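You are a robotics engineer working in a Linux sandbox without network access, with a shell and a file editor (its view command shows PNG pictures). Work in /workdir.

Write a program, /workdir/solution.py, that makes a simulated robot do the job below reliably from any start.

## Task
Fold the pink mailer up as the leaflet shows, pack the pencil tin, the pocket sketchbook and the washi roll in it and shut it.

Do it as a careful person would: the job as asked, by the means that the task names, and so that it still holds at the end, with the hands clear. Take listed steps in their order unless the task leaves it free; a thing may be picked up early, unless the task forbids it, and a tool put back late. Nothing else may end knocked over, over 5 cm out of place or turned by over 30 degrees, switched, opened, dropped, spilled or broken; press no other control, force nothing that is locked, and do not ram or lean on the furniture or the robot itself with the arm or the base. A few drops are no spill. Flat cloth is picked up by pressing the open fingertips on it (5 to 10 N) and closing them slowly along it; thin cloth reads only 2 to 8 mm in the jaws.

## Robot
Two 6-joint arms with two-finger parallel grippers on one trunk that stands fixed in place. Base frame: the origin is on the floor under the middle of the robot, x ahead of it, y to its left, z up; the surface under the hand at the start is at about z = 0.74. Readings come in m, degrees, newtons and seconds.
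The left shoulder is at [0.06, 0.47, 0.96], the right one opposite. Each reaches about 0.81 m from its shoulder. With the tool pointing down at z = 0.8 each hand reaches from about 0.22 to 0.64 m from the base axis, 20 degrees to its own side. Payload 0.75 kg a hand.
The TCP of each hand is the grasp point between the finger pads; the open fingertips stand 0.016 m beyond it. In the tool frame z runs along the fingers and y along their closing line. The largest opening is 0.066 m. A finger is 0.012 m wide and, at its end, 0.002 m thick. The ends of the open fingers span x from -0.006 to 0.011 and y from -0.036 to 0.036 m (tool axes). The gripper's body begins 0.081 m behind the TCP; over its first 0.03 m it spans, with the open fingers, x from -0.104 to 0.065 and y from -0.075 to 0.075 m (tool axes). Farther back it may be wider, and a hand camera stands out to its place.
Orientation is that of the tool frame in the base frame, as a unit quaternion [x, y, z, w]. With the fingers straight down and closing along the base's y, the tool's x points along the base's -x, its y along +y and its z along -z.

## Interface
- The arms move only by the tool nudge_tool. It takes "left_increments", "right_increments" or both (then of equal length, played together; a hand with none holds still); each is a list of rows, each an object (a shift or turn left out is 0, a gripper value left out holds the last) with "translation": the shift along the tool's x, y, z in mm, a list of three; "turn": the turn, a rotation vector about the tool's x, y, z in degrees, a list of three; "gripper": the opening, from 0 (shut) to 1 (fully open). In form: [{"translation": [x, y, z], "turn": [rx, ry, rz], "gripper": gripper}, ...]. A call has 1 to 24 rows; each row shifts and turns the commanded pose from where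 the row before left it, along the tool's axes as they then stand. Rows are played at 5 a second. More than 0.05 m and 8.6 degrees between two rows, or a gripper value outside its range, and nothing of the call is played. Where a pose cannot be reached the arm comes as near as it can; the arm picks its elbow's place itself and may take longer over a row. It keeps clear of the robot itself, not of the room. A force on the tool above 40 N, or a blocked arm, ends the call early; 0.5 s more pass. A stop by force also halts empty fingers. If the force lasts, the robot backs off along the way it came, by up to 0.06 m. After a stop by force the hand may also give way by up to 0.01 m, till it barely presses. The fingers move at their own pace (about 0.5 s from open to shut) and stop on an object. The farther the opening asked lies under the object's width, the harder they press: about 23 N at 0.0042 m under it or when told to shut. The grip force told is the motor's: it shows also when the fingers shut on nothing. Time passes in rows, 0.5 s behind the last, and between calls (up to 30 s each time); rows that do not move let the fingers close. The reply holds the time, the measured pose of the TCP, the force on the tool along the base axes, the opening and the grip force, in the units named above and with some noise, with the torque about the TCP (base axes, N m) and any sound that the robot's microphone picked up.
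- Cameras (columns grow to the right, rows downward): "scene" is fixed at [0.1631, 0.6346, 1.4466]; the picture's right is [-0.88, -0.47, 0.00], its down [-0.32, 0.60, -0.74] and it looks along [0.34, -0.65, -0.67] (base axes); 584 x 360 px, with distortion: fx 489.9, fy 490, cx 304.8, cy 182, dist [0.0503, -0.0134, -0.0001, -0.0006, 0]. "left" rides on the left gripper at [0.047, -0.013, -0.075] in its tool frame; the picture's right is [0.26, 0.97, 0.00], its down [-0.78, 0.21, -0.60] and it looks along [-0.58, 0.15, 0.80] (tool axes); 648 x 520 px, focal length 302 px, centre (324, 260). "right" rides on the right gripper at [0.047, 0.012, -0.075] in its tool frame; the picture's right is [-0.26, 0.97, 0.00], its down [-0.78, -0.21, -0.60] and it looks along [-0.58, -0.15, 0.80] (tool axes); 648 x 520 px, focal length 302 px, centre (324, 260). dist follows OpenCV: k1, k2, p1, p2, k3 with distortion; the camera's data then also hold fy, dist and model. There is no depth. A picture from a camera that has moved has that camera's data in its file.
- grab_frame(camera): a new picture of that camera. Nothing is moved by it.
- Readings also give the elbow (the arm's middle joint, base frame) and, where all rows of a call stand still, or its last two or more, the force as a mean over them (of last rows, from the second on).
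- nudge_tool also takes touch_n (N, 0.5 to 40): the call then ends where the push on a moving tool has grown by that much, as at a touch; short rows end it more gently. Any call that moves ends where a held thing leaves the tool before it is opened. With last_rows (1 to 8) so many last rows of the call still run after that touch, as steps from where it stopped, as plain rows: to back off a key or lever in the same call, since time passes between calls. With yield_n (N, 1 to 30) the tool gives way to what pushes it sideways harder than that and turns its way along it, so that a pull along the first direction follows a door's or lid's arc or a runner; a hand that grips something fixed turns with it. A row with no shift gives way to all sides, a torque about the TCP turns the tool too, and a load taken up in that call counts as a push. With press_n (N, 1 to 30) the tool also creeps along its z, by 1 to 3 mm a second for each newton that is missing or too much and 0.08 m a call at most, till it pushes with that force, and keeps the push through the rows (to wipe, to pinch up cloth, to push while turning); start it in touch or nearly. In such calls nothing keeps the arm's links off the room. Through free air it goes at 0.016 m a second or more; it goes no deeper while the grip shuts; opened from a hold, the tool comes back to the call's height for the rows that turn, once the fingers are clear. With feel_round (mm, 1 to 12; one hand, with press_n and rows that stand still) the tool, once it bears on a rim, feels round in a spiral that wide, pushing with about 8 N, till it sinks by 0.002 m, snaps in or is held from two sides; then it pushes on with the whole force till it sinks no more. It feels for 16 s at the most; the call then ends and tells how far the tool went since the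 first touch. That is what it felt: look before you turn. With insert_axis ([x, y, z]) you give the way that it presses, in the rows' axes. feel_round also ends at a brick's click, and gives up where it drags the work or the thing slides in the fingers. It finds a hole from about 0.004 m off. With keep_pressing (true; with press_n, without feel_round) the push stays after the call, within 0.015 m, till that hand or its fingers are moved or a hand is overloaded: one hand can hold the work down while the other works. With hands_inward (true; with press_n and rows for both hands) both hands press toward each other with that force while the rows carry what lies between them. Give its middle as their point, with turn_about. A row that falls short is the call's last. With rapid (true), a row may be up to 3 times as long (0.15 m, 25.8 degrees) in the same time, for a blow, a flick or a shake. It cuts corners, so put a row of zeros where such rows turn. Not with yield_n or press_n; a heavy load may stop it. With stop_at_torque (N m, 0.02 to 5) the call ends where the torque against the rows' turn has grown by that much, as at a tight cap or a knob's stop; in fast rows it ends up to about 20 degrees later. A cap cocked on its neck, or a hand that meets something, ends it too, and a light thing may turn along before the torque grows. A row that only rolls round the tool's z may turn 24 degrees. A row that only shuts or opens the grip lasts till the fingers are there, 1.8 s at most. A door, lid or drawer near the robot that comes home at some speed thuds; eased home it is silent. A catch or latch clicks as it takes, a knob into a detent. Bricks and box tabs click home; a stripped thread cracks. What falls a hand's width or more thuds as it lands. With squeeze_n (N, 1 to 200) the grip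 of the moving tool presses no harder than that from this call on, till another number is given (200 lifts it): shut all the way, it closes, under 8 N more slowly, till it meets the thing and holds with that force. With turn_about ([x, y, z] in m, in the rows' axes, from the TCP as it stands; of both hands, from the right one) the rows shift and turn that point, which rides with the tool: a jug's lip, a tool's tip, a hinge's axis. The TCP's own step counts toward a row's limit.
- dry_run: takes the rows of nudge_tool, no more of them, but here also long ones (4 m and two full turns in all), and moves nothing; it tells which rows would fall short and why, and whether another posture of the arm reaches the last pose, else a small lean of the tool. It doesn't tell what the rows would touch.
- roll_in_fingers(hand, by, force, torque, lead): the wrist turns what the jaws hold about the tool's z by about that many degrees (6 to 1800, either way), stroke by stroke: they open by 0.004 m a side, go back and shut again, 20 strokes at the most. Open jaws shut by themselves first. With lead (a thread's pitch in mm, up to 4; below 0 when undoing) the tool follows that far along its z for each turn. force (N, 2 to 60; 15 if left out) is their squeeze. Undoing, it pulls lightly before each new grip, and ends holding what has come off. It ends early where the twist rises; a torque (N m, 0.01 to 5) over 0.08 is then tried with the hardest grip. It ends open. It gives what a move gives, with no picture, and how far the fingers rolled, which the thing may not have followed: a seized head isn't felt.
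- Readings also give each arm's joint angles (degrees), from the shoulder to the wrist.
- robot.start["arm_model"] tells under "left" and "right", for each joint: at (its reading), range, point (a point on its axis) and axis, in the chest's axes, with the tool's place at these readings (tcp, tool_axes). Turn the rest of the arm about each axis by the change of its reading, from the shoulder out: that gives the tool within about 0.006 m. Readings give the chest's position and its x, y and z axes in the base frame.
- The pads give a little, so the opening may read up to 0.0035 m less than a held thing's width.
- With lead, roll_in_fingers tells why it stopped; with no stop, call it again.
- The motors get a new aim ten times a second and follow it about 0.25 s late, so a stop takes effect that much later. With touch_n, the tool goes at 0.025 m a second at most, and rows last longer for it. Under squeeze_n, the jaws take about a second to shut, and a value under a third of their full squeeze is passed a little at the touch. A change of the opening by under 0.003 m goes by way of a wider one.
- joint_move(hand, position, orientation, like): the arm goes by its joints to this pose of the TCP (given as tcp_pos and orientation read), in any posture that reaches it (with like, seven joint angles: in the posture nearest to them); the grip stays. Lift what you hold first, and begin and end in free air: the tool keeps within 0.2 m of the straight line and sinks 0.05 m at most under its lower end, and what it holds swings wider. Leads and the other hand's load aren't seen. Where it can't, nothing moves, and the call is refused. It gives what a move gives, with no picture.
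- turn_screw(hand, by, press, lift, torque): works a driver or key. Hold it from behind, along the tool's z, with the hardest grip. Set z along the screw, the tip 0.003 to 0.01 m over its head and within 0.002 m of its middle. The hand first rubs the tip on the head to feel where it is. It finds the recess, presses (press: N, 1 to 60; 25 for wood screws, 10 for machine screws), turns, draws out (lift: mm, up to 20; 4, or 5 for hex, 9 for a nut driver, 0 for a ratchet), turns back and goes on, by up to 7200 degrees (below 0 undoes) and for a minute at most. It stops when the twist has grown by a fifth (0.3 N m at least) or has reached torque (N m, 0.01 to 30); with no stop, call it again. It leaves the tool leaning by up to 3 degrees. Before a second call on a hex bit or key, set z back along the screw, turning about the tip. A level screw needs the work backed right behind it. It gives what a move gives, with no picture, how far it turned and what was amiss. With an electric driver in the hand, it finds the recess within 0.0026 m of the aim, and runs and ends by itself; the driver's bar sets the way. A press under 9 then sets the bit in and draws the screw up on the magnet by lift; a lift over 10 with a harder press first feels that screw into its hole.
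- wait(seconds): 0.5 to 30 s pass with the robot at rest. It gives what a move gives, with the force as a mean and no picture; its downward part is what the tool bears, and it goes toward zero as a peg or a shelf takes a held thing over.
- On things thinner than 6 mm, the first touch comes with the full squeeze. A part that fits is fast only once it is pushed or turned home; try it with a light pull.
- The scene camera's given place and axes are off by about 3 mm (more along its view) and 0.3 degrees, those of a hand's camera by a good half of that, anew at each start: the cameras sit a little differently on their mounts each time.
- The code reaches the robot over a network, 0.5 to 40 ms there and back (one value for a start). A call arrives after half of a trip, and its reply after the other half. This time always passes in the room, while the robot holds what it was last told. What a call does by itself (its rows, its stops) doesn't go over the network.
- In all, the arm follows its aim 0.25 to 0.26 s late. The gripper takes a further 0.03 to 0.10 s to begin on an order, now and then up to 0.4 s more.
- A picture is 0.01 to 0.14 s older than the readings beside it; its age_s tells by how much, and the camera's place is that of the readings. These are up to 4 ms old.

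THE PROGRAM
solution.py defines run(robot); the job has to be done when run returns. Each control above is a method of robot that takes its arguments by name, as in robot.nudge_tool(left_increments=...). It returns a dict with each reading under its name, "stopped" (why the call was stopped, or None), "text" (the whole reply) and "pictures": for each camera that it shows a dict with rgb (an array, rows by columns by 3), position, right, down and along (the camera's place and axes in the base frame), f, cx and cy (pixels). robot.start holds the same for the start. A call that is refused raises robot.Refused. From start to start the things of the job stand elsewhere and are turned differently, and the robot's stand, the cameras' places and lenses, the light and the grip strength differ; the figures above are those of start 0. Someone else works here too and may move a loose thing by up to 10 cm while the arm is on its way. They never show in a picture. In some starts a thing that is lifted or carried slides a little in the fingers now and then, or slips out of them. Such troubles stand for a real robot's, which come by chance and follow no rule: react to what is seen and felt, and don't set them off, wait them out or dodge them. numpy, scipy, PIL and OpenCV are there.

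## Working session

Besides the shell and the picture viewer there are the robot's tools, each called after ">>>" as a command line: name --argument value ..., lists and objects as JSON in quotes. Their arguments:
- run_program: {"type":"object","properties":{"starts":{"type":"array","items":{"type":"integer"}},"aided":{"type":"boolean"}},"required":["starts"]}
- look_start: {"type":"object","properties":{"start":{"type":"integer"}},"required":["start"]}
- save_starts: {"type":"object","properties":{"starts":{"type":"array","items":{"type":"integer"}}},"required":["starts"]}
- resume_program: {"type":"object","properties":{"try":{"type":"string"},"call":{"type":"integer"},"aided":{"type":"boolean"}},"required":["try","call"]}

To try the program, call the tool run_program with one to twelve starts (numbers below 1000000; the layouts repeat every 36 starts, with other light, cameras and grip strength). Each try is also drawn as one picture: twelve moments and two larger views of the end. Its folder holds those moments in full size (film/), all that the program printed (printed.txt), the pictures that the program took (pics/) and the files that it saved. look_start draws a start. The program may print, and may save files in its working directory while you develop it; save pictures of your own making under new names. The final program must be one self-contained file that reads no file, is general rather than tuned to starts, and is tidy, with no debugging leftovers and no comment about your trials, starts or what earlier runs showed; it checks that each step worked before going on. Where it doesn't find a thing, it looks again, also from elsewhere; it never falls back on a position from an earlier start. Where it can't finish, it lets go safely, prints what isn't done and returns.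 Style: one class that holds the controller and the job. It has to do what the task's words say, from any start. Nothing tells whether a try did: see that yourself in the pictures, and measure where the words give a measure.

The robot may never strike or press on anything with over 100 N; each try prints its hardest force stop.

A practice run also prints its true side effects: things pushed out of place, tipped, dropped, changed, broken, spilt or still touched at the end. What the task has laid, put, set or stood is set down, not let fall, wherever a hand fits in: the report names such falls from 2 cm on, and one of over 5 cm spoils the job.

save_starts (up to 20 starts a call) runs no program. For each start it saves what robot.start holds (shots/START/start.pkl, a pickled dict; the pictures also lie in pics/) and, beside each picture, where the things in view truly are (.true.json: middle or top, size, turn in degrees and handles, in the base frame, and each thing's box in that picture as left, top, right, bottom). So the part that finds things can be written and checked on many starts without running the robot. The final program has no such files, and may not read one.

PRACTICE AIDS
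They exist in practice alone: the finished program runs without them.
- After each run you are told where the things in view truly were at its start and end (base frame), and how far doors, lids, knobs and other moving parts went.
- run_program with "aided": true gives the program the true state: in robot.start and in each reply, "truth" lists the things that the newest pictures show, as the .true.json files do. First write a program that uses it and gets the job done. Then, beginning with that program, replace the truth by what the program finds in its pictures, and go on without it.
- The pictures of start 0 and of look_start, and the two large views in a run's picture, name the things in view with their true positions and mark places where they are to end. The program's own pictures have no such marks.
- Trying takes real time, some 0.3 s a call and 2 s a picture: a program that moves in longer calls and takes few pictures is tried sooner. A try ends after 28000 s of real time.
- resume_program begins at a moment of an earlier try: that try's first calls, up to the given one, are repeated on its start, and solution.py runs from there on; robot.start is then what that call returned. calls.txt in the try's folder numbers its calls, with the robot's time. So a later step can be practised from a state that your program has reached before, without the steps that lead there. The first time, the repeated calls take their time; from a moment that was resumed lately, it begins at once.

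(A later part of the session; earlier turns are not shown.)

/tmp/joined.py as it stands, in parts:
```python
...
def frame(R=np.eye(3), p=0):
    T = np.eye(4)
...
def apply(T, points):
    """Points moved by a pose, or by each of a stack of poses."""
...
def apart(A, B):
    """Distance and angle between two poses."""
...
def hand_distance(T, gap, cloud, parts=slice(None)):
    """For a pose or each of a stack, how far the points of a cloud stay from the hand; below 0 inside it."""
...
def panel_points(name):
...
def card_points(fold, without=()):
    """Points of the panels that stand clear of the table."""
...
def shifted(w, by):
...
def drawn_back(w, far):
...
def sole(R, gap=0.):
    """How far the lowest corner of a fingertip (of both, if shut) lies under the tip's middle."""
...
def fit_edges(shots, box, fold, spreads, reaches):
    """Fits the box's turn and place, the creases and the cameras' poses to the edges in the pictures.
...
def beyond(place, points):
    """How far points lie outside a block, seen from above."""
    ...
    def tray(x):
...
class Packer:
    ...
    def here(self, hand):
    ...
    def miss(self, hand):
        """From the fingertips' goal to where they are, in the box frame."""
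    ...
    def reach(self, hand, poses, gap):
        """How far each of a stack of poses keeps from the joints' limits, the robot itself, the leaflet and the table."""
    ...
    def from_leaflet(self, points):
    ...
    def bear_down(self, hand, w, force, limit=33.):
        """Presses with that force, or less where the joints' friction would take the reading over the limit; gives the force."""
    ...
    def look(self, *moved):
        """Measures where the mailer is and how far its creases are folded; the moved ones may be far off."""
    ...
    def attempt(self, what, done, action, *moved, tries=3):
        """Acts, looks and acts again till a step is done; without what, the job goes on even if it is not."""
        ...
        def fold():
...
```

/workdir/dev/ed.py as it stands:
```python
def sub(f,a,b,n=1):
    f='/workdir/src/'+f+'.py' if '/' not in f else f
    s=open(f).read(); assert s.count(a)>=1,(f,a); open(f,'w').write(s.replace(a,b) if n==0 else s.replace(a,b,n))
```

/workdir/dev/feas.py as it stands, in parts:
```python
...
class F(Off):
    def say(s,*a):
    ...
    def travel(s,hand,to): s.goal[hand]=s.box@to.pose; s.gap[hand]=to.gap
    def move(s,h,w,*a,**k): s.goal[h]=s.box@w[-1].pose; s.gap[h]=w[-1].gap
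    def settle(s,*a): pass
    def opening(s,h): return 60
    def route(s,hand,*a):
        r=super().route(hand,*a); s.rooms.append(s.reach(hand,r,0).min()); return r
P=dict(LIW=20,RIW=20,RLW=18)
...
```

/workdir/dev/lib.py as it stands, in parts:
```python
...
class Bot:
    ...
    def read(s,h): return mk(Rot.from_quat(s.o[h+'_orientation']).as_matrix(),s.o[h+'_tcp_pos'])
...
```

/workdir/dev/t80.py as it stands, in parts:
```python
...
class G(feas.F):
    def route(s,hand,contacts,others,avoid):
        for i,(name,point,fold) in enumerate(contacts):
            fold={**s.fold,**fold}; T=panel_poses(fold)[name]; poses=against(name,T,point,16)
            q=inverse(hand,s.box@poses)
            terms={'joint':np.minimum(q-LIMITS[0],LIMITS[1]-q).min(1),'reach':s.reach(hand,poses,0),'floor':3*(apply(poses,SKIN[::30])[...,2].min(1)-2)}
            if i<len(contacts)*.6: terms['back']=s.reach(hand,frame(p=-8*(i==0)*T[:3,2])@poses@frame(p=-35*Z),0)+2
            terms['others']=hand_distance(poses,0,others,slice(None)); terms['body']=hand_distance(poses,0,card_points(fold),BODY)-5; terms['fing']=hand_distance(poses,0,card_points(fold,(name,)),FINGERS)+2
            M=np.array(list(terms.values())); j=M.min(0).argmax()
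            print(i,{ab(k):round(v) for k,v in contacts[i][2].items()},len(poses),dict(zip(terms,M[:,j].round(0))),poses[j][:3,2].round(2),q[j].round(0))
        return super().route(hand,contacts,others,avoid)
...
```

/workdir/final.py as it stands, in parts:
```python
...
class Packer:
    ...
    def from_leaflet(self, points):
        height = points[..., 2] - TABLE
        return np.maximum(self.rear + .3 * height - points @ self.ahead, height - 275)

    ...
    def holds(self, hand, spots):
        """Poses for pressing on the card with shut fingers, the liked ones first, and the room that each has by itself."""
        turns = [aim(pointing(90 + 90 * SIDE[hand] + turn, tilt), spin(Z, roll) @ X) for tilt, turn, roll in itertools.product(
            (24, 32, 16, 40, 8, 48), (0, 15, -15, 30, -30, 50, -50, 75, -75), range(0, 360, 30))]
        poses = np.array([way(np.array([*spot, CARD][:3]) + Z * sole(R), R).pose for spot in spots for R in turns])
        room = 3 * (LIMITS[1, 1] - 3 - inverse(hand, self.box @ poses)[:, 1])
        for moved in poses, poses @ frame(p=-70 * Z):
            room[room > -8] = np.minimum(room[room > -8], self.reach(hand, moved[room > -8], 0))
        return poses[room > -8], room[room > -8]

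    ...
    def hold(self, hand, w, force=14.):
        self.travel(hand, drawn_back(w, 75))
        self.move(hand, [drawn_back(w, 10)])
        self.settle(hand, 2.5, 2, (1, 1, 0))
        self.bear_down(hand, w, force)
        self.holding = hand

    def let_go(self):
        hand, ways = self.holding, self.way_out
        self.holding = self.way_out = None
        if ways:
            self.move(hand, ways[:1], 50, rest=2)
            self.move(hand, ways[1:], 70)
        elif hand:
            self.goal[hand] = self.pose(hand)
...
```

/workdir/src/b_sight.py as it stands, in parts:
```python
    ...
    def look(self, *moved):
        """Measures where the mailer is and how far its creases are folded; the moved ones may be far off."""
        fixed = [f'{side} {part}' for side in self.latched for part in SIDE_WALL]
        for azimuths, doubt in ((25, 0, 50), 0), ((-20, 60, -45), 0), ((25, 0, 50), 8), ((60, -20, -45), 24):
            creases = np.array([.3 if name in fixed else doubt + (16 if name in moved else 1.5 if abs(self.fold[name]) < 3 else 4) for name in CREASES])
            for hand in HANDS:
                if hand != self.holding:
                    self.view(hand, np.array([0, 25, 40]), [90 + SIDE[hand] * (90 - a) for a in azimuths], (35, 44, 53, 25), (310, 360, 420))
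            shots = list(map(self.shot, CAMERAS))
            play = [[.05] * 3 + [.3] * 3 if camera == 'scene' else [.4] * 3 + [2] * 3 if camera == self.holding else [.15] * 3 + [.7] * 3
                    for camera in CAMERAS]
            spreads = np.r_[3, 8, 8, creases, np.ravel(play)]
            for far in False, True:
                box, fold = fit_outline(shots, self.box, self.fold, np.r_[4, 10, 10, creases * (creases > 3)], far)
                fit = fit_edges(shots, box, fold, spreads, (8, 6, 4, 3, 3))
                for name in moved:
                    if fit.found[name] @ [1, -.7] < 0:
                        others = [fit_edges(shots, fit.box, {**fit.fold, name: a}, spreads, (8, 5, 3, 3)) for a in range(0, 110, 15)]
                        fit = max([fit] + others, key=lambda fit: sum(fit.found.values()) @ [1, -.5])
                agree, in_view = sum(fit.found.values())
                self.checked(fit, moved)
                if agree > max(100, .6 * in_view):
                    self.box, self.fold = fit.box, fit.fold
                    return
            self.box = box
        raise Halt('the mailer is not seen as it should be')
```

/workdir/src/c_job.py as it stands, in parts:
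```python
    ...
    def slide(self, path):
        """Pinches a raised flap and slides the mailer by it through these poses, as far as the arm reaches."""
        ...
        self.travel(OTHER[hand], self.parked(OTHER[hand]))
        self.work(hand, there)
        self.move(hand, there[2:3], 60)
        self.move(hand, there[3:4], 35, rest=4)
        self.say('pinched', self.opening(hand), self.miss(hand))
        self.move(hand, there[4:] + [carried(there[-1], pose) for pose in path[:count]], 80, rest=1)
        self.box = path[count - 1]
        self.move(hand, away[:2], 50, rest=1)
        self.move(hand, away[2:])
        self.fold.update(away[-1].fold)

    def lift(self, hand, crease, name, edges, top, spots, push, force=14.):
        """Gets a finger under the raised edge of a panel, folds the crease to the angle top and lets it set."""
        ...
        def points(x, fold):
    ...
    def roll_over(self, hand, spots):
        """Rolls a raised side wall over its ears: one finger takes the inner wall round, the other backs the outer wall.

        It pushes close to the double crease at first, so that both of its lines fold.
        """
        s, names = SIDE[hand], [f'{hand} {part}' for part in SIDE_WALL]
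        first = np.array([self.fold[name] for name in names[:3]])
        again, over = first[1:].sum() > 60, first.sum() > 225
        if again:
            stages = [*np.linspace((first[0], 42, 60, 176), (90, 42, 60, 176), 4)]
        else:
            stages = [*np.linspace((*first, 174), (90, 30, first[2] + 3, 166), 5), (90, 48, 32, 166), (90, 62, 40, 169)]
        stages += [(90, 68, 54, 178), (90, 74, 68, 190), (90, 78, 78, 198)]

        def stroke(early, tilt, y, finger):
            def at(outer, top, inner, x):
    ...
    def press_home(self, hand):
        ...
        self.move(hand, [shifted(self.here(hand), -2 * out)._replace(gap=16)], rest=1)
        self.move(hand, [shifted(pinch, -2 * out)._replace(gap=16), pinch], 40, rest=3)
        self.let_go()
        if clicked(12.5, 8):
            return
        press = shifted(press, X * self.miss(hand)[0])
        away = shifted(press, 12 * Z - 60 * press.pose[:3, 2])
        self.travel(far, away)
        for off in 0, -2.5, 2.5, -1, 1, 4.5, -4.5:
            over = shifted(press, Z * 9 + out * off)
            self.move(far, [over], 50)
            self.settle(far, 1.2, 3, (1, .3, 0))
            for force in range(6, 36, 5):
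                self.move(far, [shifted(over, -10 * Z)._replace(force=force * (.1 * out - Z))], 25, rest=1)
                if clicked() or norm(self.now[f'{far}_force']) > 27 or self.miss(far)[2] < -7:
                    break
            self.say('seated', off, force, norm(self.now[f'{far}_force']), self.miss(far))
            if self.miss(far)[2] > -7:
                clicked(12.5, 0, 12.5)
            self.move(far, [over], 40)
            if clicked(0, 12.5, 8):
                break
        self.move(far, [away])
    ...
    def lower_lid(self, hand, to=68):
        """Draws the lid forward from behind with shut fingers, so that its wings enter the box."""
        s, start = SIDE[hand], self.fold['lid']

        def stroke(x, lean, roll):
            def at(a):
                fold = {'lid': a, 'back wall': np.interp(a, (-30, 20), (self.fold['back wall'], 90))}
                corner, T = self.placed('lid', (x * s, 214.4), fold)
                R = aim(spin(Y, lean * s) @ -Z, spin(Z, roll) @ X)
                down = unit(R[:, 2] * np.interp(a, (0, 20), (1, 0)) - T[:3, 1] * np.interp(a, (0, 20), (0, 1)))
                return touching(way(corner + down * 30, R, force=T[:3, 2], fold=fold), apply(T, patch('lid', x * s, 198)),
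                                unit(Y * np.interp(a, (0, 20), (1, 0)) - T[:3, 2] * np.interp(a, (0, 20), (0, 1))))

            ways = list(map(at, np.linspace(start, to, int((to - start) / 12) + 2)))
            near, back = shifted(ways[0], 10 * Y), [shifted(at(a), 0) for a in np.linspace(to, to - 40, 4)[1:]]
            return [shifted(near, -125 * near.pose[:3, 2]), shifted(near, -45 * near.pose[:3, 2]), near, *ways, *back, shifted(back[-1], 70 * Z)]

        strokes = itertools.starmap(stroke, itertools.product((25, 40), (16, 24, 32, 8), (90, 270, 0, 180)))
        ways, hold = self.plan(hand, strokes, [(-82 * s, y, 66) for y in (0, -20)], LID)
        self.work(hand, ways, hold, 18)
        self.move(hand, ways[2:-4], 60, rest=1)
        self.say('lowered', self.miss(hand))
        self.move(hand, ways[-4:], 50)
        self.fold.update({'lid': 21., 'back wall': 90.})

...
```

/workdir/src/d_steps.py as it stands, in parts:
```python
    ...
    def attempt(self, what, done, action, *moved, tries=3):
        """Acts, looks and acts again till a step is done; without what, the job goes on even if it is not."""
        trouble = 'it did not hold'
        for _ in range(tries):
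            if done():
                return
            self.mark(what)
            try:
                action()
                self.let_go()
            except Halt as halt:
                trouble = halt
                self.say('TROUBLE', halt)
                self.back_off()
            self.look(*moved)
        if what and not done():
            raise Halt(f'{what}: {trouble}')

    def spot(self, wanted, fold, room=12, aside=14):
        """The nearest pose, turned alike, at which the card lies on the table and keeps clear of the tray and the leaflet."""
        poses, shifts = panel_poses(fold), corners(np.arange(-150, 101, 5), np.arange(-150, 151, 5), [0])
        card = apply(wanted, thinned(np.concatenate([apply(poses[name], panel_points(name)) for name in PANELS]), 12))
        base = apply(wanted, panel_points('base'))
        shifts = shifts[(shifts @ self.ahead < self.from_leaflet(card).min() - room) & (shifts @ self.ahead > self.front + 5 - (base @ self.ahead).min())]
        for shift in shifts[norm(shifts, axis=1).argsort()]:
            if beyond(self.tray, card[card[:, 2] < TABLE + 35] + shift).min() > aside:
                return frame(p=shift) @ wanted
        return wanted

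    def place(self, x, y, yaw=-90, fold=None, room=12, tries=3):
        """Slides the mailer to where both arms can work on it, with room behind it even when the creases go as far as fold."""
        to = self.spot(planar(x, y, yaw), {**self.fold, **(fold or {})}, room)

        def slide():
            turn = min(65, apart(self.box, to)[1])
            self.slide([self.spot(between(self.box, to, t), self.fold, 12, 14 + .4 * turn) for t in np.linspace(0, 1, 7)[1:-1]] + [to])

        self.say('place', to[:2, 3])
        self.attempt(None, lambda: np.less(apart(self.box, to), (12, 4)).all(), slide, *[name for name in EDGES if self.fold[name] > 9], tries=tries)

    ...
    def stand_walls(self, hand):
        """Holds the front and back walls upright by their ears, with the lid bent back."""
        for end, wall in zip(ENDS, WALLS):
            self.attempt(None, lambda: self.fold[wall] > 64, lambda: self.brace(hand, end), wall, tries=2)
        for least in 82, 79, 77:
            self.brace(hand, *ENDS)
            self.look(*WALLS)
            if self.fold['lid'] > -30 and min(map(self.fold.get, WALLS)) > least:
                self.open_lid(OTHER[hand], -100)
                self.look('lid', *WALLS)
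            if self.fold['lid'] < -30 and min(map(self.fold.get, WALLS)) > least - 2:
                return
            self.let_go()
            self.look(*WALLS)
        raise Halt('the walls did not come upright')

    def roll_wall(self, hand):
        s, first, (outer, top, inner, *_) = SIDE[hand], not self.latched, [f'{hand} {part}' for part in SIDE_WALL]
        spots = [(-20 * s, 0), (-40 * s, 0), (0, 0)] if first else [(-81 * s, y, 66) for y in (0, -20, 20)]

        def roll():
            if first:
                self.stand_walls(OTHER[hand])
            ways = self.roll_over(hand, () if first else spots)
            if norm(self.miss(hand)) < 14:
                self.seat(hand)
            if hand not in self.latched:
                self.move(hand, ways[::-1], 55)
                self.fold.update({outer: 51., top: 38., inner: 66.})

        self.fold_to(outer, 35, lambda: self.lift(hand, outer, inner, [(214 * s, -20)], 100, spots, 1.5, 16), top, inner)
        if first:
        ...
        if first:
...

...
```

```bash
cd /workdir; ./o 120_start14 | awk '$1>=170 && $1<=400' | cut -c1-170;  ./o 120_start14 238 250 | cut -c1-170; ./o 120_start14 262 273 | cut -c1-170; ./o 120_start20 | grep -a -B3 -A3 STOP | cut -c1-170; cat dev/exp1.py | head -50
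```

```text
171 LOOK 788/973 (373,-113,-90) d(3,0,-0) LIW=88 RLW=26 RIW=26 err -1.2 -0.4 0.3
171 MARK folding the front wall 394s rss346
177 carried 18 56.8 [0.2 -2.3 -1.6]
184 LOOK 795/965 (372,-113,-90) d(1,-1,0) FW=14 err -1.3 -0.0 0.8
184 MARK folding the front wall 418s rss346
191 pressed [-0.7 -2.6 0.7] [-1.2 2.3 -2.4]
200 LOOK 946/1069 (374,-113,-89) d(0,2,1) FW=73 err -0.6 0.2 0.5
200 MARK STAGE fold the ears in 459s rss346
200 MARK folding the left front ear 459s rss346
214 pressed [-0.5 -4.5 -2.7] [-0.5 1.2 1.4]
222 LOOK 898/1143 (374,-112,-89) d(-1,-0,0) FW=63 LFE=89 LIW=72(!16) err -1.6 0.2 0.6
222 MARK folding the right front ear 532s rss346
230 pressed [-0.5 -1.7 -1.1] [-0.3 1.6 -1.7]
238 LOOK 1043/1174 (373,-112,-89) d(-0,-0,0) FW=64 LIW=57(!16) RFE=89 err -1.2 0.4 0.6
238 MARK folding the left back ear 584s rss346
248 STOP row 24 (left hand): the arm was blocked (hand on something outside); the c
248 TROUBLE stopped in row 24 (left hand): the arm w
260 LOOK 921/1107 (372,-124,-89) d(12,-1,1) BW=72 LBE=19 LLW=-0(!17) err -1.1 0.7 0.2
260 MARK folding the left back ear 650s rss346
272 STOP row 22 (right hand): the force on the tool passed its limit at 40 N (the r
272 TROUBLE stopped in row 22 (right hand): the forc
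284 LOOK 979/1072 (378,-154,-86) d(31,5,3) BW=72 LBE=49 LLW=-0(!45) LIW=22(!16) err -1.5 0.7 0.3
284 MARK folding the left back ear 753s rss346
294 pressed [-1.1 0. -0.9] [1.3 1.4 1.5]
302 LOOK 920/1140 (379,-154,-86) d(-1,1,-0) BW=56 LBE=83 LLW=-0(!45) err -1.5 1.3 0.3
302 MARK folding the right back ear 802s rss346
302 TROUBLE the right back ear is out of reach
307 LOOK 933/1158 (379,-154,-86) d(-0,-0,-0) BW=57 LLW=-0(!45) RBE=-3 err -1.5 1.0 0.2
307 MARK folding the right back ear 812s rss346
307 TROUBLE the right back ear is out of reach
312 LOOK 934/1156 (379,-154,-86) d(0,0,0) BW=57 LLW=0(!45) RBE=-4 err -1.4 1.2 0.3
312 MARK folding the right back ear 821s rss346
312 TROUBLE the right back ear is out of reach
317 LOOK 933/1160 (379,-154,-86) d(-0,-0,-0) BW=57 LLW=1(!45) RBE=-3 err -1.4 1.1 0.2
317 AGAIN folding the right back ear: the right back ear is out of reach
322 LOOK 940/1162 (379,-154,-86) d(0,-0,0) LLW=1(!45) err -1.4 1.0 0.3
322 MARK folding the right back ear 836s rss346
322 TROUBLE the right back ear is out of reach
327 LOOK 932/1153 (379,-154,-86) d(-0,-0,0) BW=57 LLW=1(!45) RBE=-3 err -1.5 1.0 0.3
327 MARK folding the right back ear 848s rss346
327 TROUBLE the right back ear is out of reach
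332 LOOK 930/1141 (379,-154,-86) d(0,0,-0) BW=57 LLW=2(!45) RBE=-4 err -1.5 1.0 0.2
332 MARK folding the right back ear 857s rss346
332 TROUBLE the right back ear is out of reach
337 LOOK 931/1144 (379,-154,-86) d(-0,0,0) BW=56 LLW=2(!45) RBE=0(!-4) err -1.7 1.1 0.3
337 AGAIN folding the right back ear: the right back ear is out of reach
342 LOOK 935/1161 (379,-154,-86) d(0,-0,-0) LLW=2(!45) RBE=-0(!-4) err -1.5 1.1 0.3
342 MARK folding the right back ear 872s rss346
352 pressed [-3.7 0.5 -0.8] [-3.2 0.3 -2.4]
360 LOOK 956/1192 (378,-152,-86) d(-1,-1,-0) BW=57 LLW=2(!34) RBE=92 err -0.8 0.8 0.2
360 MARK STAGE roll the left wall over 920s rss346
360 MARK folding the left outer wall 920s rss346
370 pressed [-0.1 -1.2 0.8] [-1. 1.7 1.5]
378 LOOK 1091/1307 (380,-150,-86) d(-2,2,-0) LLW=2(!34) LOW=40 LWT=1 LIW=19 err -1.0 0.1 0.1
378 place [320. -50.]
378 MARK 966s rss346
378 slide right 6 6 {'right inner wall': (42.0)} [-73.8 0. -67.4]
385 pinched 1.9 [-1.2 -0.2 0.8]
393 LOOK 969/1285 (323,-51,-90) d(1,3,0) FW=64 LLW=2(!34) LIW=18 RLW=25 RIW=27 err -0.3 -0.1 -0.0
393 MARK locking the left wall 998s rss346
393 MARK 998s rss346
399 braced 116 0.3 [1.5 0.1 -0.3] FW=93 BW=58 LFE=88
238 LOOK 1043/1174 (373,-112,-89) d(-0,-0,0) FW=64 LIW=57(!16) RFE=89 err -1.2 0.4 0.6
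238 MARK folding the left back ear 584s rss346
238 hold 6 [10. 0. 5.2] [-10.5 39.3 -91.4]
238 tool [70.4 -15. -69.5]
238 travel right 19 14 27
239 . r 24 F [3.1 4.4 -0.4] ask [0. 0. 0.] tip [34. -12.5 140.3] miss [20. 2.5 61.7] gap 7.7 bias [-0. -0.1 0.1]
240 . r 7 F [-0.4 1.4 2.3] ask [0. 0. 0.] tip [12.7 -15.7 77.8] miss [-1.3 -0.6 -0.8] gap 0.0 bias [-0. -0.1 0.1]
241 . r 3 F [-2.2 -3.1 2.4] ask [0. 0. 0.] tip [11.6 -3.6 13.4] miss [1. -1.6 -1.6] gap 0.0 bias [-0. -0.1 0.1]
242 . r 4 F [-7.4 -8.4 20.7] ask [0. 0. -8.] tip [9.2 -1.2 7.1] miss [-0.8 -1.2 1.9] gap 0.0 bias [-0. -0.1 0.1]
243 . r 1 F [-5.8 -6.7 29.1] ask [0. 0. -17.5] tip [9.1 -1. 7.1] miss [-0.9 -1. 1.9] gap 0.0 bias [-0. -0.1 0.1]
243 travel left 4 2 23
244 . l 24 F [-4.7 3.8 1.6] ask [0. 0. 0.] tip [-138.8 87.9 36.1] miss [0.8 1.2 0.9] gap 0.0 bias [-0. -0.1 0.1]
245 . l 2 F [-4.4 4.3 1.7] ask [0. 0. 0.] tip [-114.2 80.2 12.2] miss [0.9 -1.2 1.4] gap 0.0 bias [-0. -0.1 0.1]
246 . l 1 F [-5.7 3.1 2.7] ask [0. 0. 0.] tip [-113.8 83.3 10.8] miss [1.2 1.9 -0. ] gap 0.0 bias [-0. -0.1 0.1]
247 . l 1 F [5.7 -4.6 -3.7] ask [0. 0. 0.] tip [-115.9 81.2 8.4] miss [-0.9 -0.3 -2.4] gap 0.0 bias [-0. -0.1 0.1]
248 STOP row 24 (left hand): the arm was blocked (hand on something outside); the c
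248 . l 24 F [0. 2.7 -1. ] ask [1.3 -0.4 -0.6] tip [-164.3 92.7 25.9] miss [-118.5 49.2 6.2] gap 0.0 bias [-0. -0.1 0.1]
248 TROUBLE stopped in row 24 (left hand): the arm w
249 . r 3 F [2.5 2.6 -3.9] ask [0. 0. 0.] tip [11.3 3.6 16.8] miss [-1.4 -0.9 -0.8] gap 0.0 bias [0. 0. 0.]
250 . r 3 F [3.3 3.5 -3.2] ask [0. 0. 0.] tip [16.1 -12.3 80.3] miss [-0.4 -1.5 -0.6] gap 0.0 bias [0. 0. 0.]
262 . r 24 F [0. 0.2 2.9] ask [0. 0. 0.] tip [92.3 -5.4 121.3] miss [78.3 9.7 42.7] gap 33.0 bias [-0.1 -0.2 0.1]
263 . r 24 F [0.7 0.5 1.6] ask [0. 0. 0.] tip [15.5 -15.8 76.1] miss [1.4 -0.8 -2.4] gap 0.0 bias [-0.1 -0.2 0.1]
264 . r 1 F [0.8 0.4 1.7] ask [0. 0. 0.] tip [15.5 -16. 76. ] miss [1.5 -0.9 -2.6] gap 0.0 bias [-0.1 -0.2 0.1]
265 . r 3 F [-1.3 -2.5 2.1] ask [0. 0. 0.] tip [11.4 -2.8 13.1] miss [0.8 -0.8 -1.9] gap 0.0 bias [-0.1 -0.3 0. ]
266 . r 4 F [-5.8 -4.5 19. ] ask [0. 0. -8.] tip [9.8 -0.8 7.2] miss [-0.2 -0.8 2. ] gap 0.0 bias [-0.1 -0.3 0. ]
267 . r 1 F [-2.9 -2.4 28.2] ask [0. 0. -20.6] tip [9.9 -0.7 7.1] miss [-0.1 -0.7 1.9] gap 0.0 bias [-0.1 -0.3 0. ]
267 travel left 9 6 13
268 . l 17 F [-4.6 2.8 2.5] ask [0. 0. 0.] tip [-141.5 64.5 43.8] miss [1.1 -0.6 4.3] gap 0.0 bias [-0.2 0.2 0.1]
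269 . l 2 F [-4.8 4.1 2. ] ask [0. 0. 0.] tip [-118.2 53.3 18.3] miss [1.4 -1.5 3.1] gap 0.0 bias [-0.2 0.3 0.1]
270 . l 1 F [-5.1 4.1 1.7] ask [0. 0. 0.] tip [-119. 55.8 15.4] miss [0.6 0.9 0.2] gap 0.0 bias [-0.2 0.3 0.1]
271 . l 24 F [6.6 1.8 0.6] ask [1.3 -0.4 -0.6] tip [-126.3 61. 26.8] miss [-80.2 19. 7.4] gap 0.0 bias [-0.2 0.3 0.1]
272 STOP row 22 (right hand): the force on the tool passed its limit at 40 N (the r
272 . l 24 F [1.3 -2.5 -2.1] ask [1.3 -0.4 -0.6] tip [-82. 21.3 13.7] miss [-36. -20.7 -5.7] gap 0.0 bias [-0.2 0.3 0.1]
272 TROUBLE stopped in row 22 (right hand): the forc
273 . r 3 F [2.9 3.7 -3.6] ask [0. 0. 0.] tip [15.7 6.3 17.9] miss [0.3 0.1 -0.3] gap 0.0 bias [0. 0. 0.]
157 LOOK 984/1024 (370,-107,-89) d(-0,1,0) BW=71 L=5 RLW=19 err -0.3 0.0 -0.4
157 place [373. -110.]
157 MARK folding the front wall 336s rss342
162 STOP row 3 (left hand): the force on the tool passed its limit at 40 N (the rea
162 TROUBLE stopped in row 3 (left hand): the force 
169 LOOK 978/1022 (372,-108,-89) d(1,1,-0) FW=0 err 0.3 0.0 -0.0
169 MARK folding the front wall 356s rss342
from harness import *
def log(s,what,*a):
    s.peek(); t={ab(k):v['now'] for k,v in s.truth.items() if k in CREASES}
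    s.tell('X',what,*a,'gap',s.opening(s.ph),'grip',float(s.now[s.ph+'_grasp_force']),' '.join(f'{k}={t[k]:.1f}' for k in (s.ph[0].upper()+x for x in('OW','WT','IW')) if k in t),' '.join(f'{k}={t[k]:.1f}' for k in('FW','BW') if k in t),'clicks',s.clicks)
def press(s,hand,w,off,side,forces=(6,11,16,21,26)):
    along=-SIDE[hand]*X; over=shifted(w,Z*9+along*off); c=s.clicks
    s.move(hand,[over],50); s.settle(hand,1.2,3,(1,.3,0))
    for force in forces:
        s.move(hand,[shifted(over,-10*Z)._replace(force=force*(side*along-Z))],25,rest=1)
        log(s,'press',off,force,norm(s.now[hand+'_force']),s.miss(hand))
        if s.clicks>c or norm(s.now[hand+'_force'])>29 or s.miss(hand)[2]<-7: break
    return over
```

```bash
cd /workdir/dev; python - <<'E'
import re
s=open('feas.py').read()
s=s.replace("""    def route(s,hand,*a):
        r=super().route(hand,*a); s.rooms.append(s.reach(hand,r,0).min()); return r""","""    def route(s,hand,contacts,others,avoid):
        r=super().route(hand,contacts,others,avoid)
        card=min(min(hand_distance(T,0,card_points({**s.fold,**f}),BODY)-5,hand_distance(T,0,card_points({**s.fold,**f},(n,)),FINGERS)+2) for T,(n,_,f) in zip(r,contacts))
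        s.rooms=[min(s.reach(hand,r,0).min(),hand_distance(r,0,others).min(),card),hand_distance(r[:6],0,avoid).min(),max(apart(a,b)[1] for a,b in zip(r,r[1:]))]; return r""")
open('feas.py','w').write(s)
E
time python feas.py earlb,earrb "[(x,-110,-90,x+d) for x in (310,330,350,373) for d in (160,185,210,260)]"; python feas.py earlf,earrf,nipF,front "[(x,-110,-90,533) for x in (330,350,360,373)]"; cat t80.py | head -30; ../o 120_start20 157 163
```

```text
['earlb', 'earrb'] ['1.3', '1.4']
310 -110 -90 470 : 3,7,27 | 1,8,50
310 -110 -90 495 : 3,7,27 | 1,8,50
310 -110 -90 520 : 3,7,27 | 1,8,50
310 -110 -90 570 : 3,7,27 | 1,8,50
330 -110 -90 490 : 3,7,27 | 1,8,40
330 -110 -90 515 : 3,7,27 | 1,8,40
330 -110 -90 540 : 3,7,27 | 1,8,40
330 -110 -90 590 : 3,7,27 | 1,8,40
350 -110 -90 510 : 3,7,27 | 1,8,40
350 -110 -90 535 : 3,7,27 | 1,8,40
350 -110 -90 560 : 3,7,27 | 1,8,40
350 -110 -90 610 : 3,7,27 | 1,8,40
373 -110 -90 533 : 3,8,43 | 1,8,40
373 -110 -90 558 : 3,8,43 | 1,8,40
373 -110 -90 583 : 3,8,43 | 1,8,40
373 -110 -90 633 : 3,8,43 | 1,8,40
['earlf', 'earrf', 'nipF', 'front'] ['1.2', '1.3', '0.2', '1.1']
330 -110 -90 533 : 6,9,28 | 5,15,40 | X | X
350 -110 -90 533 : 6,9,28 | 7,15,40 | 1 | -6
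360 -110 -90 533 : 6,9,28 | 7,15,40 | 4 | 2
373 -110 -90 533 : 8,10,21 | 9,35,12 | 4 | 5
from fake import *
import feas
class G(feas.F):
    def route(s,hand,contacts,others,avoid):
        for i,(name,point,fold) in enumerate(contacts):
            fold={**s.fold,**fold}; T=panel_poses(fold)[name]; poses=against(name,T,point,16)
            q=inverse(hand,s.box@poses)
            terms={'joint':np.minimum(q-LIMITS[0],LIMITS[1]-q).min(1),'reach':s.reach(hand,poses,0),'floor':3*(apply(poses,SKIN[::30])[...,2].min(1)-2)}
            if i<len(contacts)*.6: terms['back']=s.reach(hand,frame(p=-8*(i==0)*T[:3,2])@poses@frame(p=-35*Z),0)+2
            terms['others']=hand_distance(poses,0,others,slice(None)); terms['body']=hand_distance(poses,0,card_points(fold),BODY)-5; terms['fing']=hand_distance(poses,0,card_points(fold,(name,)),FINGERS)+2
            M=np.array(list(terms.values())); j=M.min(0).argmax()
            print(i,{ab(k):round(v) for k,v in contacts[i][2].items()},len(poses),dict(zip(terms,M[:,j].round(0))),poses[j][:3,2].round(2),q[j].round(0))
        return super().route(hand,contacts,others,avoid)
st=pickle.load(open(glob.glob(f'/workdir/runs/{sys.argv[1]}*')[0]+f'/state{sys.argv[2]}.pkl','rb'))
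s=G(st['box']); s.rooms=[]
for k in 'fold','ahead','front','rear','tray','places': setattr(s,k,st[k])
print({ab(k):round(v) for k,v in s.fold.items()},s.box[:2,3],s.rear,s.ahead)
try: s.swing('right','back')
except Halt as e: print(e)
print(s.rooms)
157 LOOK 984/1024 (370,-107,-89) d(-0,1,0) BW=71 L=5 RLW=19 err -0.3 0.0 -0.4
157 place [373. -110.]
157 MARK folding the front wall 336s rss342
157 nip left 1.6 [64.2 3.8 -76.5]
157 travel left 16 14 7
158 . l 9 F [0.8 0.2 1.1] ask [0. 0. 0.] tip [-29.8 -84.3 50.8] miss [-0.6 1. 0.5] gap 66.0 bias [-0.1 -0. 0.1]
159 . l 2 F [-0.8 3.2 2.8] ask [0. 0. 0.] tip [-29.2 -85.6 11.7] miss [0. -0.4 0.5] gap 66.0 bias [-0.1 -0. 0.1]
160 . l 3 F [-3.5 7.8 12.1] ask [0. 0. -8.] tip [-29.1 -85.5 4. ] miss [0.1 -0.2 -1.2] gap 65.6 bias [-0.1 -0. 0.1]
161 . l 1 F [-3. 7.9 24.9] ask [0. 0. -18.] tip [-28.8 -85.3 3.9] miss [0.4 -0. -1.4] gap 65.6 bias [-0.1 -0. 0.1]
162 STOP row 3 (left hand): the force on the tool passed its limit at 40 N (the rea
162 . l 6 F [-0.4 -0.6 0.4] ask [0. 0. -18.] tip [-28.2 -83.9 4.9] miss [1. -0.7 -0.4] gap 58.0 bias [-0.1 -0. 0.1]
162 TROUBLE stopped in row 3 (left hand): the force 
163 . l 3 F [0.5 0.5 0.5] ask [0. 0. 0.] tip [-28.2 -85.7 4.4] miss [0. -1.7 -0.5] gap 65.7 bias [0. 0. 0.]
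real	0m22.216s
user	0m40.377s
sys	0m3.051s
```

```bash
cd /workdir; for n in 0 3 4 5 7 13 14 15 19 20 22; do ./o 120_start$n | grep -a -m1 -B4 "rolled" | sed 's/err.*//; s/LOOK [0-9/]* ([^)]*) d([^)]*)/LOOK/; s/\[[^]]*\]//' | cut -d' ' -f2- | grep -v "^lid" | tr '\n' '|' | sed 's/L[FB]E=[0-9(!)]* //g; s/R[A-Z][A-Z]=[-0-9(!)]* //g; s/LLW=[-0-9(!)]* //g'; echo " <$n"; done; ./o 120_start7 305 333 | cut -c1-150
```

```text
braced 116 22.8  BW=88 FW=88|LOOK FW=89 BW=89 |LOOK FW=88 BW=89 L=-54 |rolled 33.0  LOW=89 LIW=62 LWT=98 FW=89 BW=89| <0
braced 116 22.5  BW=91 FW=84|LOOK FW=86 BW=91 |LOOK FW=85 BW=92 L=-50 LIW=16(!19) |rolled 32.6  LIW=78 LOW=88 LWT=77 BW=91 FW=85| <3
braced 116 22.3  BW=86 FW=82|LOOK FW=84 BW=87 |LOOK FW=84 BW=88 L=-52 |rolled 33.4  LIW=61 LOW=89 LWT=93 BW=88 FW=84| <4
braced 116 22.5  BW=88 FW=88|LOOK FW=90 BW=89 |LOOK FW=89 BW=89 L=-54 |rolled 33.0  LOW=89 LIW=57 LWT=98 BW=89 FW=90| <5
braced 117 21.0  FW=90 BW=81|LOOK FW=91 BW=81 |LOOK FW=91 BW=81 L=-53 |rolled 33.0  LIW=79 LOW=90 LWT=79 FW=91 BW=82| <7
braced 116 22.7  BW=86 FW=86|LOOK FW=86 BW=88 |LOOK FW=87 BW=87 L=-51 |rolled 33.2  LOW=89 LIW=59 LWT=98 BW=87 FW=87| <13
braced 116 21.9  BW=90 FW=87|LOOK FW=88 BW=91 |LOOK FW=88 BW=91 L=-51 |rolled 32.7  LIW=81 LOW=88 LWT=77 BW=91| <14
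braced 116 23.0  BW=90 FW=82|LOOK FW=83 BW=90 |LOOK FW=83 BW=91 L=-51 LIW=20(!25) |rolled 33.2  LOW=89 LIW=70 LWT=88 BW=91 FW=83| <15
braced 116 23.1  BW=87 FW=84|LOOK FW=85 BW=88 |LOOK FW=85 BW=89 L=-53 |rolled 32.7  LOW=89 LIW=61 LWT=96 BW=88 FW=85| <19
braced 116 23.1  FW=89 BW=84|LOOK FW=91 BW=85 |LOOK FW=91 BW=85 L=-54 LIW=18(!22) |rolled 33.3  LIW=58 LOW=89 LWT=96 FW=91 BW=85| <20
braced 116 23.3  BW=87 FW=85 LFE=89|LOOK FW=86 BW=88 |LOOK FW=86 BW=88 L=-52 |rolled 32.5  LIW=58 LOW=89 LWT=98 BW=88 FW=86| <22
305 . r 3 F [2.4 1.9 -4.1] ask [0. 0. 0.] tip [62. -0.6 66.5] miss [-0.2 -0.4 0.8] gap 22.6 bias [-0.1 -0.2 0. ]
306 . r 3 F [3.5 1.4 -3.4] ask [0. 0. 0.] tip [99.6 0.8 120.7] miss [-1.1 1. 0.6] gap 22.6 bias [-0.1 -0.2 0. ]
306 travel left 40 14 1
307 . l 2 F [-1.9 3.4 -1.2] ask [0. 0. 0.] tip [-101. -8. 223.9] miss [-0.5 0.1 0.7] gap 66.0 bias [0.1 -0.1 0. ]
307 travel right -4 -5 9
308 . r 11 F [0.9 0.3 -3.1] ask [0. 0. 0.] tip [104.8 33.9 224.3] miss [1.2 2.1 0.4] gap 66.5 bias [-0.1 -0.2 0. ]
311 LOOK 1034/1138 (342,-55,-88) d(-1,-0,-0) FW=67 BW=71 RBE=90 err -0.1 0.6 0.4
311 room right right front ear -2.3
311 travel right 11 10 9
312 . r 11 F [0.8 -0.4 1.3] ask [0. 0. 0.] tip [79.8 -3.3 115. ] miss [0.2 -1.2 0.1] gap 66.5 bias [-0. -0.2 0. ]
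313 . r 2 F [-2.1 -2.3 2. ] ask [0. 0. 0.] tip [64.5 -1.3 75.5] miss [-0.1 0.8 0.6] gap 66.5 bias [-0. -0.2 0. ]
314 . r 10 F [-4.6 -3.5 17.5] ask [0. 0. -9.] tip [62.8 0.1 56. ] miss [-1.6 0.1 1.6] gap 21.0 bias [-0. -0.2 0. ]
315 braced 117 21.0 [-1.6 0.1 1.6] FW=90 BW=81
316 . r 1 F [-2.3 0. 25.7] ask [0. 0. -18.] tip [62.8 0.1 55.8] miss [-1.6 0.1 1.4] gap 20.3 bias [-0. -0.2 0. ]
316 travel left 40 14 1
317 . l 2 F [4.4 -4.3 -0.2] ask [0. 0. 0.] tip [-99.7 -7.7 224.9] miss [0.8 0.3 1.7] gap 66.0 bias [0.1 -0. 0. ]
320 LOOK 590/671 (343,-56,-88) d(1,1,0) FW=91 BW=81 RFE=90(!95) RBE=94 RIW=23(!19) err 0.3 0.2 -0.0
320 room left lid 10.0
320 travel left 8 7 19
321 . l 20 F [-0.3 -0.4 1.7] ask [0. 0. 0.] tip [-50.8 41.4 157. ] miss [-0.8 -0. -2.2] gap 0.3 bias [0.1 -0. 0.1]
322 . l 16 F [-3.4 5.4 2. ] ask [0. 0. 0.] tip [-50. 142.4 45.3] miss [0. 3.4 3.7] gap 0.3 bias [0.1 -0.1 0. ]
322 lid [0. 3.4 3.7]
323 . l 6 F [3.5 -5. -3. ] ask [0. 0. 0.] tip [-49.2 110.2 138.6] miss [0.8 -2.1 -1.7] gap 0.3 bias [0.1 -0.1 0. ]
323 travel left 31 14 6
324 . l 7 F [1.9 -5.2 -0.9] ask [0. 0. 0.] tip [-89.8 -36.6 222.5] miss [1.1 -0.2 1.7] gap 66.0 bias [0.1 -0.1 0. ]
327 LOOK 624/708 (344,-55,-89) d(-0,1,-0) FW=91 BW=81 L=-53 RFE=93 RIW=24(!19) err 0.3 0.4 0.2
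327 room left left outer wall 10.0
327 travel left 2 1 25
328 . l 24 F [0.7 -0.5 2.2] ask [0. 0. 0.] tip [-187.4 -21.1 144.4] miss [8.9 -21.1 67.1] gap 20.9 bias [0.1 -0. 0.1]
329 . l 8 F [-2.5 2.2 1.5] ask [0. 0. 0.] tip [-194.4 -0.3 78.6] miss [1.9 -0.3 1.3] gap 16.0 bias [0.1 -0. 0.1]
330 . l 2 F [-2.8 2.4 2.6] ask [0. 0. 0.] tip [-166.4 -0.4 57. ] miss [-0.2 -0.4 -0.3] gap 16.0 bias [0.1 -0. 0.1]
331 . l 22 F [-2.3 5. 3.6] ask [-0. 1.8 -0.8] tip [-74.3 2.5 24.7] miss [-2.3 2.4 -0.3] gap 33.0 bias [0.1 -0. 0.1]
332 rolled 33.0 [-2.3 2.4 -0.3] LIW=79 LOW=90 LWT=79 LFE=90 LBE=89 FW=91 BW=82
333 . l 1 F [4.5 -7.9 -3.7] ask [0. 0. 0.] tip [-74.8 1.8 24.1] miss [0.2 1.7 -1. ] gap 22.0 bias [0.1 -0. 0.1]
```

```bash
cd /workdir; cp -r src src_bak_120; cd dev; python - <<'E'
from ed import sub
sub('b_motion','''        height = points[..., 2] - TABLE
        return np.maximum(self.rear + .3 * height - points @ self.ahead, height - 275)''','''        """How far points keep from where the leaflet may stand: anywhere behind the blank's first place, but not on the tray."""
        height = points[..., 2] - TABLE
        room = np.maximum(self.rear + .3 * height - points @ self.ahead, height - 275)
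        return np.maximum(room, 15 - beyond(self.tray, points)) if self.tray else room''')
sub('b_motion','''        poses = np.array([way(np.array([*spot, CARD][:3]) + Z * sole(R), R).pose for spot in spots for R in turns])''',
'''        poses = np.array([way([*spot, CARD][:3] + R @ (np.clip(R[2] * 10, -1, 1) * [5, 2.5, 0]), R).pose for spot in spots for R in turns])''')
sub('b_motion','''        self.travel(hand, drawn_back(w, 75))
        self.move(hand, [drawn_back(w, 10)])
        self.settle(hand, 2.5, 2, (1, 1, 0))
        self.bear_down(hand, w, force)
        self.holding = hand
''','''        self.travel(hand, drawn_back(w, 75))
        for _ in range(3):
            self.move(hand, [drawn_back(w, 10)])
            self.settle(hand, 2, 2, (1, 1, 0))
            self.bear_down(hand, w, force)
            if self.miss(hand)[2] > -7:
                self.holding = hand
                return
            self.say('SLIPPED', self.miss(hand))
            w = shifted(w, -2.5 * np.sign(self.miss(hand)[0]) * X)
            self.move(hand, [shifted(w, self.miss(hand) * [1, 1, 0] + 12 * Z)], 50)
        raise Halt(f'the {hand} hand finds no hold')
''')
sub('c_job','first[1:].sum() > 60','first[1:].sum() > 42')
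sub('c_job','''        self.move(hand, away[2:])
        self.fold.update(away[-1].fold)
''','''        self.move(hand, away[2:])
        self.fold.update(away[-1].fold)
        return list(away[-1].fold)
''')
sub('c_job','''        for off in 0, -2.5, 2.5, -1, 1, 4.5, -4.5:
''','''        for off, limit in (0, 27), (2, 30), (-1, 31), (3.5, 31), (1, 32), (-2.5, 32), (0, 32), (5, 32):
''')
sub('c_job','''            for force in range(6, 36, 5):
''','''            for force in 6, 11, 16, 21, 25, 28, 31, 34:
''')
sub('c_job',"norm(self.now[f'{far}_force']) > 27 or","norm(self.now[f'{far}_force']) > limit or")
s=open('/workdir/src/c_job.py').read().replace('(-82 * s, y, 66)','(-81.5 * s, y, 66)'); open('/workdir/src/c_job.py','w').write(s)
sub('d_steps','(-81 * s, y, 66)','(-80 * s, y, 66)')
sub('d_steps','''        """Acts, looks and acts again till a step is done; without what, the job goes on even if it is not."""''','''        """Acts, looks at the moved creases and acts again till a step is done; without what, the job goes on even if it is not."""''')
sub('d_steps','''                action()
''','''                moved = action() or moved
''')
sub('d_steps','''        """The nearest pose, turned alike, at which the card lies on the table and keeps clear of the tray and the leaflet."""
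''','''        """The nearest pose, turned alike, at which the card lies on the table, clear of the robot, the tray and the leaflet."""
''')
sub('d_steps','''        base = apply(wanted, panel_points('base'))
        shifts = shifts[(shifts @ self.ahead < self.from_leaflet(card).min() - room) & (shifts @ self.ahead > self.front + 5 - (base @ self.ahead).min())]
        for shift in shifts[norm(shifts, axis=1).argsort()]:
            if beyond(self.tray, card[card[:, 2] < TABLE + 35] + shift).min() > aside:
                return frame(p=shift) @ wanted
        return wanted
''','''        low, raised, back = card[card[:, 2] < TABLE + 35], card[card[:, 2] > TABLE + 8], shifts @ self.ahead
        lacks = [3 * (self.front + 5 - (apply(wanted, panel_points('base')) @ self.ahead).min() - back),
                 3 * (PLATFORM[0] + 8 - raised[:, 0].min(initial=np.inf) - shifts[:, 0]),
                 [2 * (aside - beyond(self.tray, low + shift).min()) for shift in shifts], room + back - self.from_leaflet(card).min()]
        return frame(p=shifts[(np.maximum(lacks, 0).sum(0) + norm(shifts, axis=1) / 5).argmin()]) @ wanted
''')
sub('d_steps','''            self.slide([self.spot''','''            return self.slide([self.spot''')
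sub('d_steps',""", slide, *[name for name in EDGES if self.fold[name] > 9], tries=tries)""",""", slide, tries=tries)""")
sub('d_steps','room=95','room=125')
sub('b_sight','''                        others = [fit_edges(shots, fit.box, {**fit.fold, name: a}, spreads, (8, 5, 3, 3)) for a in range(0, 110, 15)]''',
'''                        others = [fit_edges(shots, fit.box, {**fit.fold, name: a}, spreads, (8, 5, 3, 3))
                                  for a in np.arange(0, self.fold[name] + doubt * 3 + 25, 15)]''')
sub('d_steps','''            if self.fold['lid'] < -30 and min(map(self.fold.get, WALLS)) > least - 2:
''','''            self.attempt(None, lambda: abs(self.fold['back wall'] - self.fold['front wall']) < 3, even_out, *WALLS, tries=2, keep=True)
            if self.fold['lid'] < -30 and min(map(self.fold.get, WALLS)) > least - 2:
''')
sub('d_steps','''            self.attempt(None, lambda: abs(self.fold['back wall'] - self.fold['front wall']) < 3, even_out, *WALLS, tries=2, keep=True)
''','''            for _ in range(2):
                w, lean = self.here(hand), self.fold['back wall'] - self.fold['front wall']
                if 3 < abs(lean) < 16:
                    self.move(hand, [w._replace(pose=frame(p=.55 * lean * Y) @ w.pose)], 10, rest=1)
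                    self.say('evened', lean, self.miss(hand))
                    self.look(*WALLS)
''')
E
python t81.py 120_start15 497; python t81.py 120_start0 428; sed -i 's/(-81,/(-80,/g' feas.py;  python feas.py right,close "[(340,0,-90),(340,-55,-90),(300,-55,-90)]"; cat t82.py | head -30
```

```text
{'FW': 83, 'BW': 82, 'L': -53, 'TF': 0, 'LFE': 90, 'LBE': 90, 'LLW': 0, 'LOW': 90, 'LWT': 86, 'LIW': 94, 'RFE': 90, 'RBE': 90, 'RLW': 20, 'ROW': 90, 'RWT': 86, 'RIW': 94} [336.7  -3. ] 603.182143014207 [1. 0. 0.] [551.8 128.8]
pack pencil tin -8.685852738576738 [ 35.3  20.9 -91.2] [-14.7  34.2 -92.8]
ok [None, None, None, None, None, None, None, None, None, None, None, None, None, None, None, None, None, None, None, None, None, None, None, None, None, None, None, None, None, None, None, None, None, None, None, None, None, None, None, None, -4, 3, None, None, None, None]
pack pocket sketchbook -7.3514251708984375 [  7.9  33.3 -94. ] [ 10.2  34.2 -93.4]
ok [None, None, None, -7, 6, -7, -1, -7, 6, -7, 0, -8, 6, None, -8, 4, -6, 6, -8, 6, None, -6, -1, -6, 6, -8, 0, None, -8, 2, -8, 4, -6, 6, -8, 6, -7, 6, -7, -1, -8, 6, -6, 0, -8, 6, None]
pack washi roll 6.0 [ 16.8   4.3 -98.5] [ 10.7 -17.4 -97.9]
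ok [None, 6, 3, 6, 6]
{'FW': 83, 'BW': 83, 'L': -51, 'TF': 2, 'LFE': 90, 'LBE': 90, 'LLW': -1, 'LOW': 90, 'LWT': 86, 'LIW': 94, 'RFE': 89, 'RBE': 93, 'RLW': 13, 'ROW': 0, 'RWT': 1, 'RIW': 18} [344.7  -1. ] 653.9647956509305 [1. 0. 0.] [597.5 291.8]
pack pencil tin 1.333333333333333 [ 17.8  23.5 -95.6] [-15.4  17.4 -97.3]
ok [None, None, None, None, None, None, None, None, None, None, None, None, None, None, None, None, None, None, None, None, None, None, None, None, None, None, None, 4, 6, 6, 6]
pack pocket sketchbook 6.0 [ -3.6 -17.  -98.5] [ 10.7  17.4 -97.9]
ok [6, 3, 6, 6]
pack washi roll 6.0 [   0.    0. -100.] [ 10.9   0.  -99.4]
ok [6, 6]
['right', 'close'] ['2.1', '1.2']
340 0 -90 : 5,5,5 | -0,2
340 -55 -90 : 5,5,4 | -0,-2
300 -55 -90 : 5,5,5 | -0,-5
from fake import *
import feas, json, multiprocessing as mp
class G(feas.F):
    def say(s,*a):
        if a[0]=='pack': s.res=a[2]
    def shot(s,*a): raise Halt('ok')
def one(n):
    T={}
    for f in glob.glob(f'/workdir/shots/{n}/**/*.true.json',recursive=True):
        d=json.load(open(f)); d=d if isinstance(d,list) else d.get('things',d)
        for t in d: T[t['name']]=t
    s=G(planar(338,0,-90),**feas.RW); s.rooms=[]; s.latched=list(HANDS); out=[]
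    for k in THINGS:
        if k in T:
            t=T[k]; yaw=t['yaw']+(90 if k!='washi roll' else 0)
            s.places[k]=Place(frame(spin(Z,yaw),[t['centre'][0]*1000,t['centre'][1]*1000,746]),np.array(THINGS[k].size))
    c=np.mean([s.places[k].pose[:3,3] for k in s.places],0); s.tray=Place(frame(spin(Z,T['washi roll']['yaw']),c),np.array([140,240,10]))
    t0=time.time(); s.box=planar(*s.packing_place(),-90); out.append('%.0fs'%(time.time()-t0)); out.append('box %.0f,%.0f'%tuple(s.box[:2,3]))
    for k in THINGS:
        if k not in s.places: out.append('?'); continue
        s.res=None
        try: s.pack(k)
        except Halt: s.carrying=None
        out.append(f"{s.places[k].pose[0,3]:.0f},{s.places[k].pose[1,3]:.0f}:{s.res if s.res is None else round(s.res)}"); s.packed.append(k)
    return f'{n}: '+'  '.join(out)
with mp.Pool(2) as p: R=p.map(one,[0,1,4,6,8,10,11,15,17,19,21,22,26,28,32,33,34])
print('\n'.join(R)); print(len(R))
```

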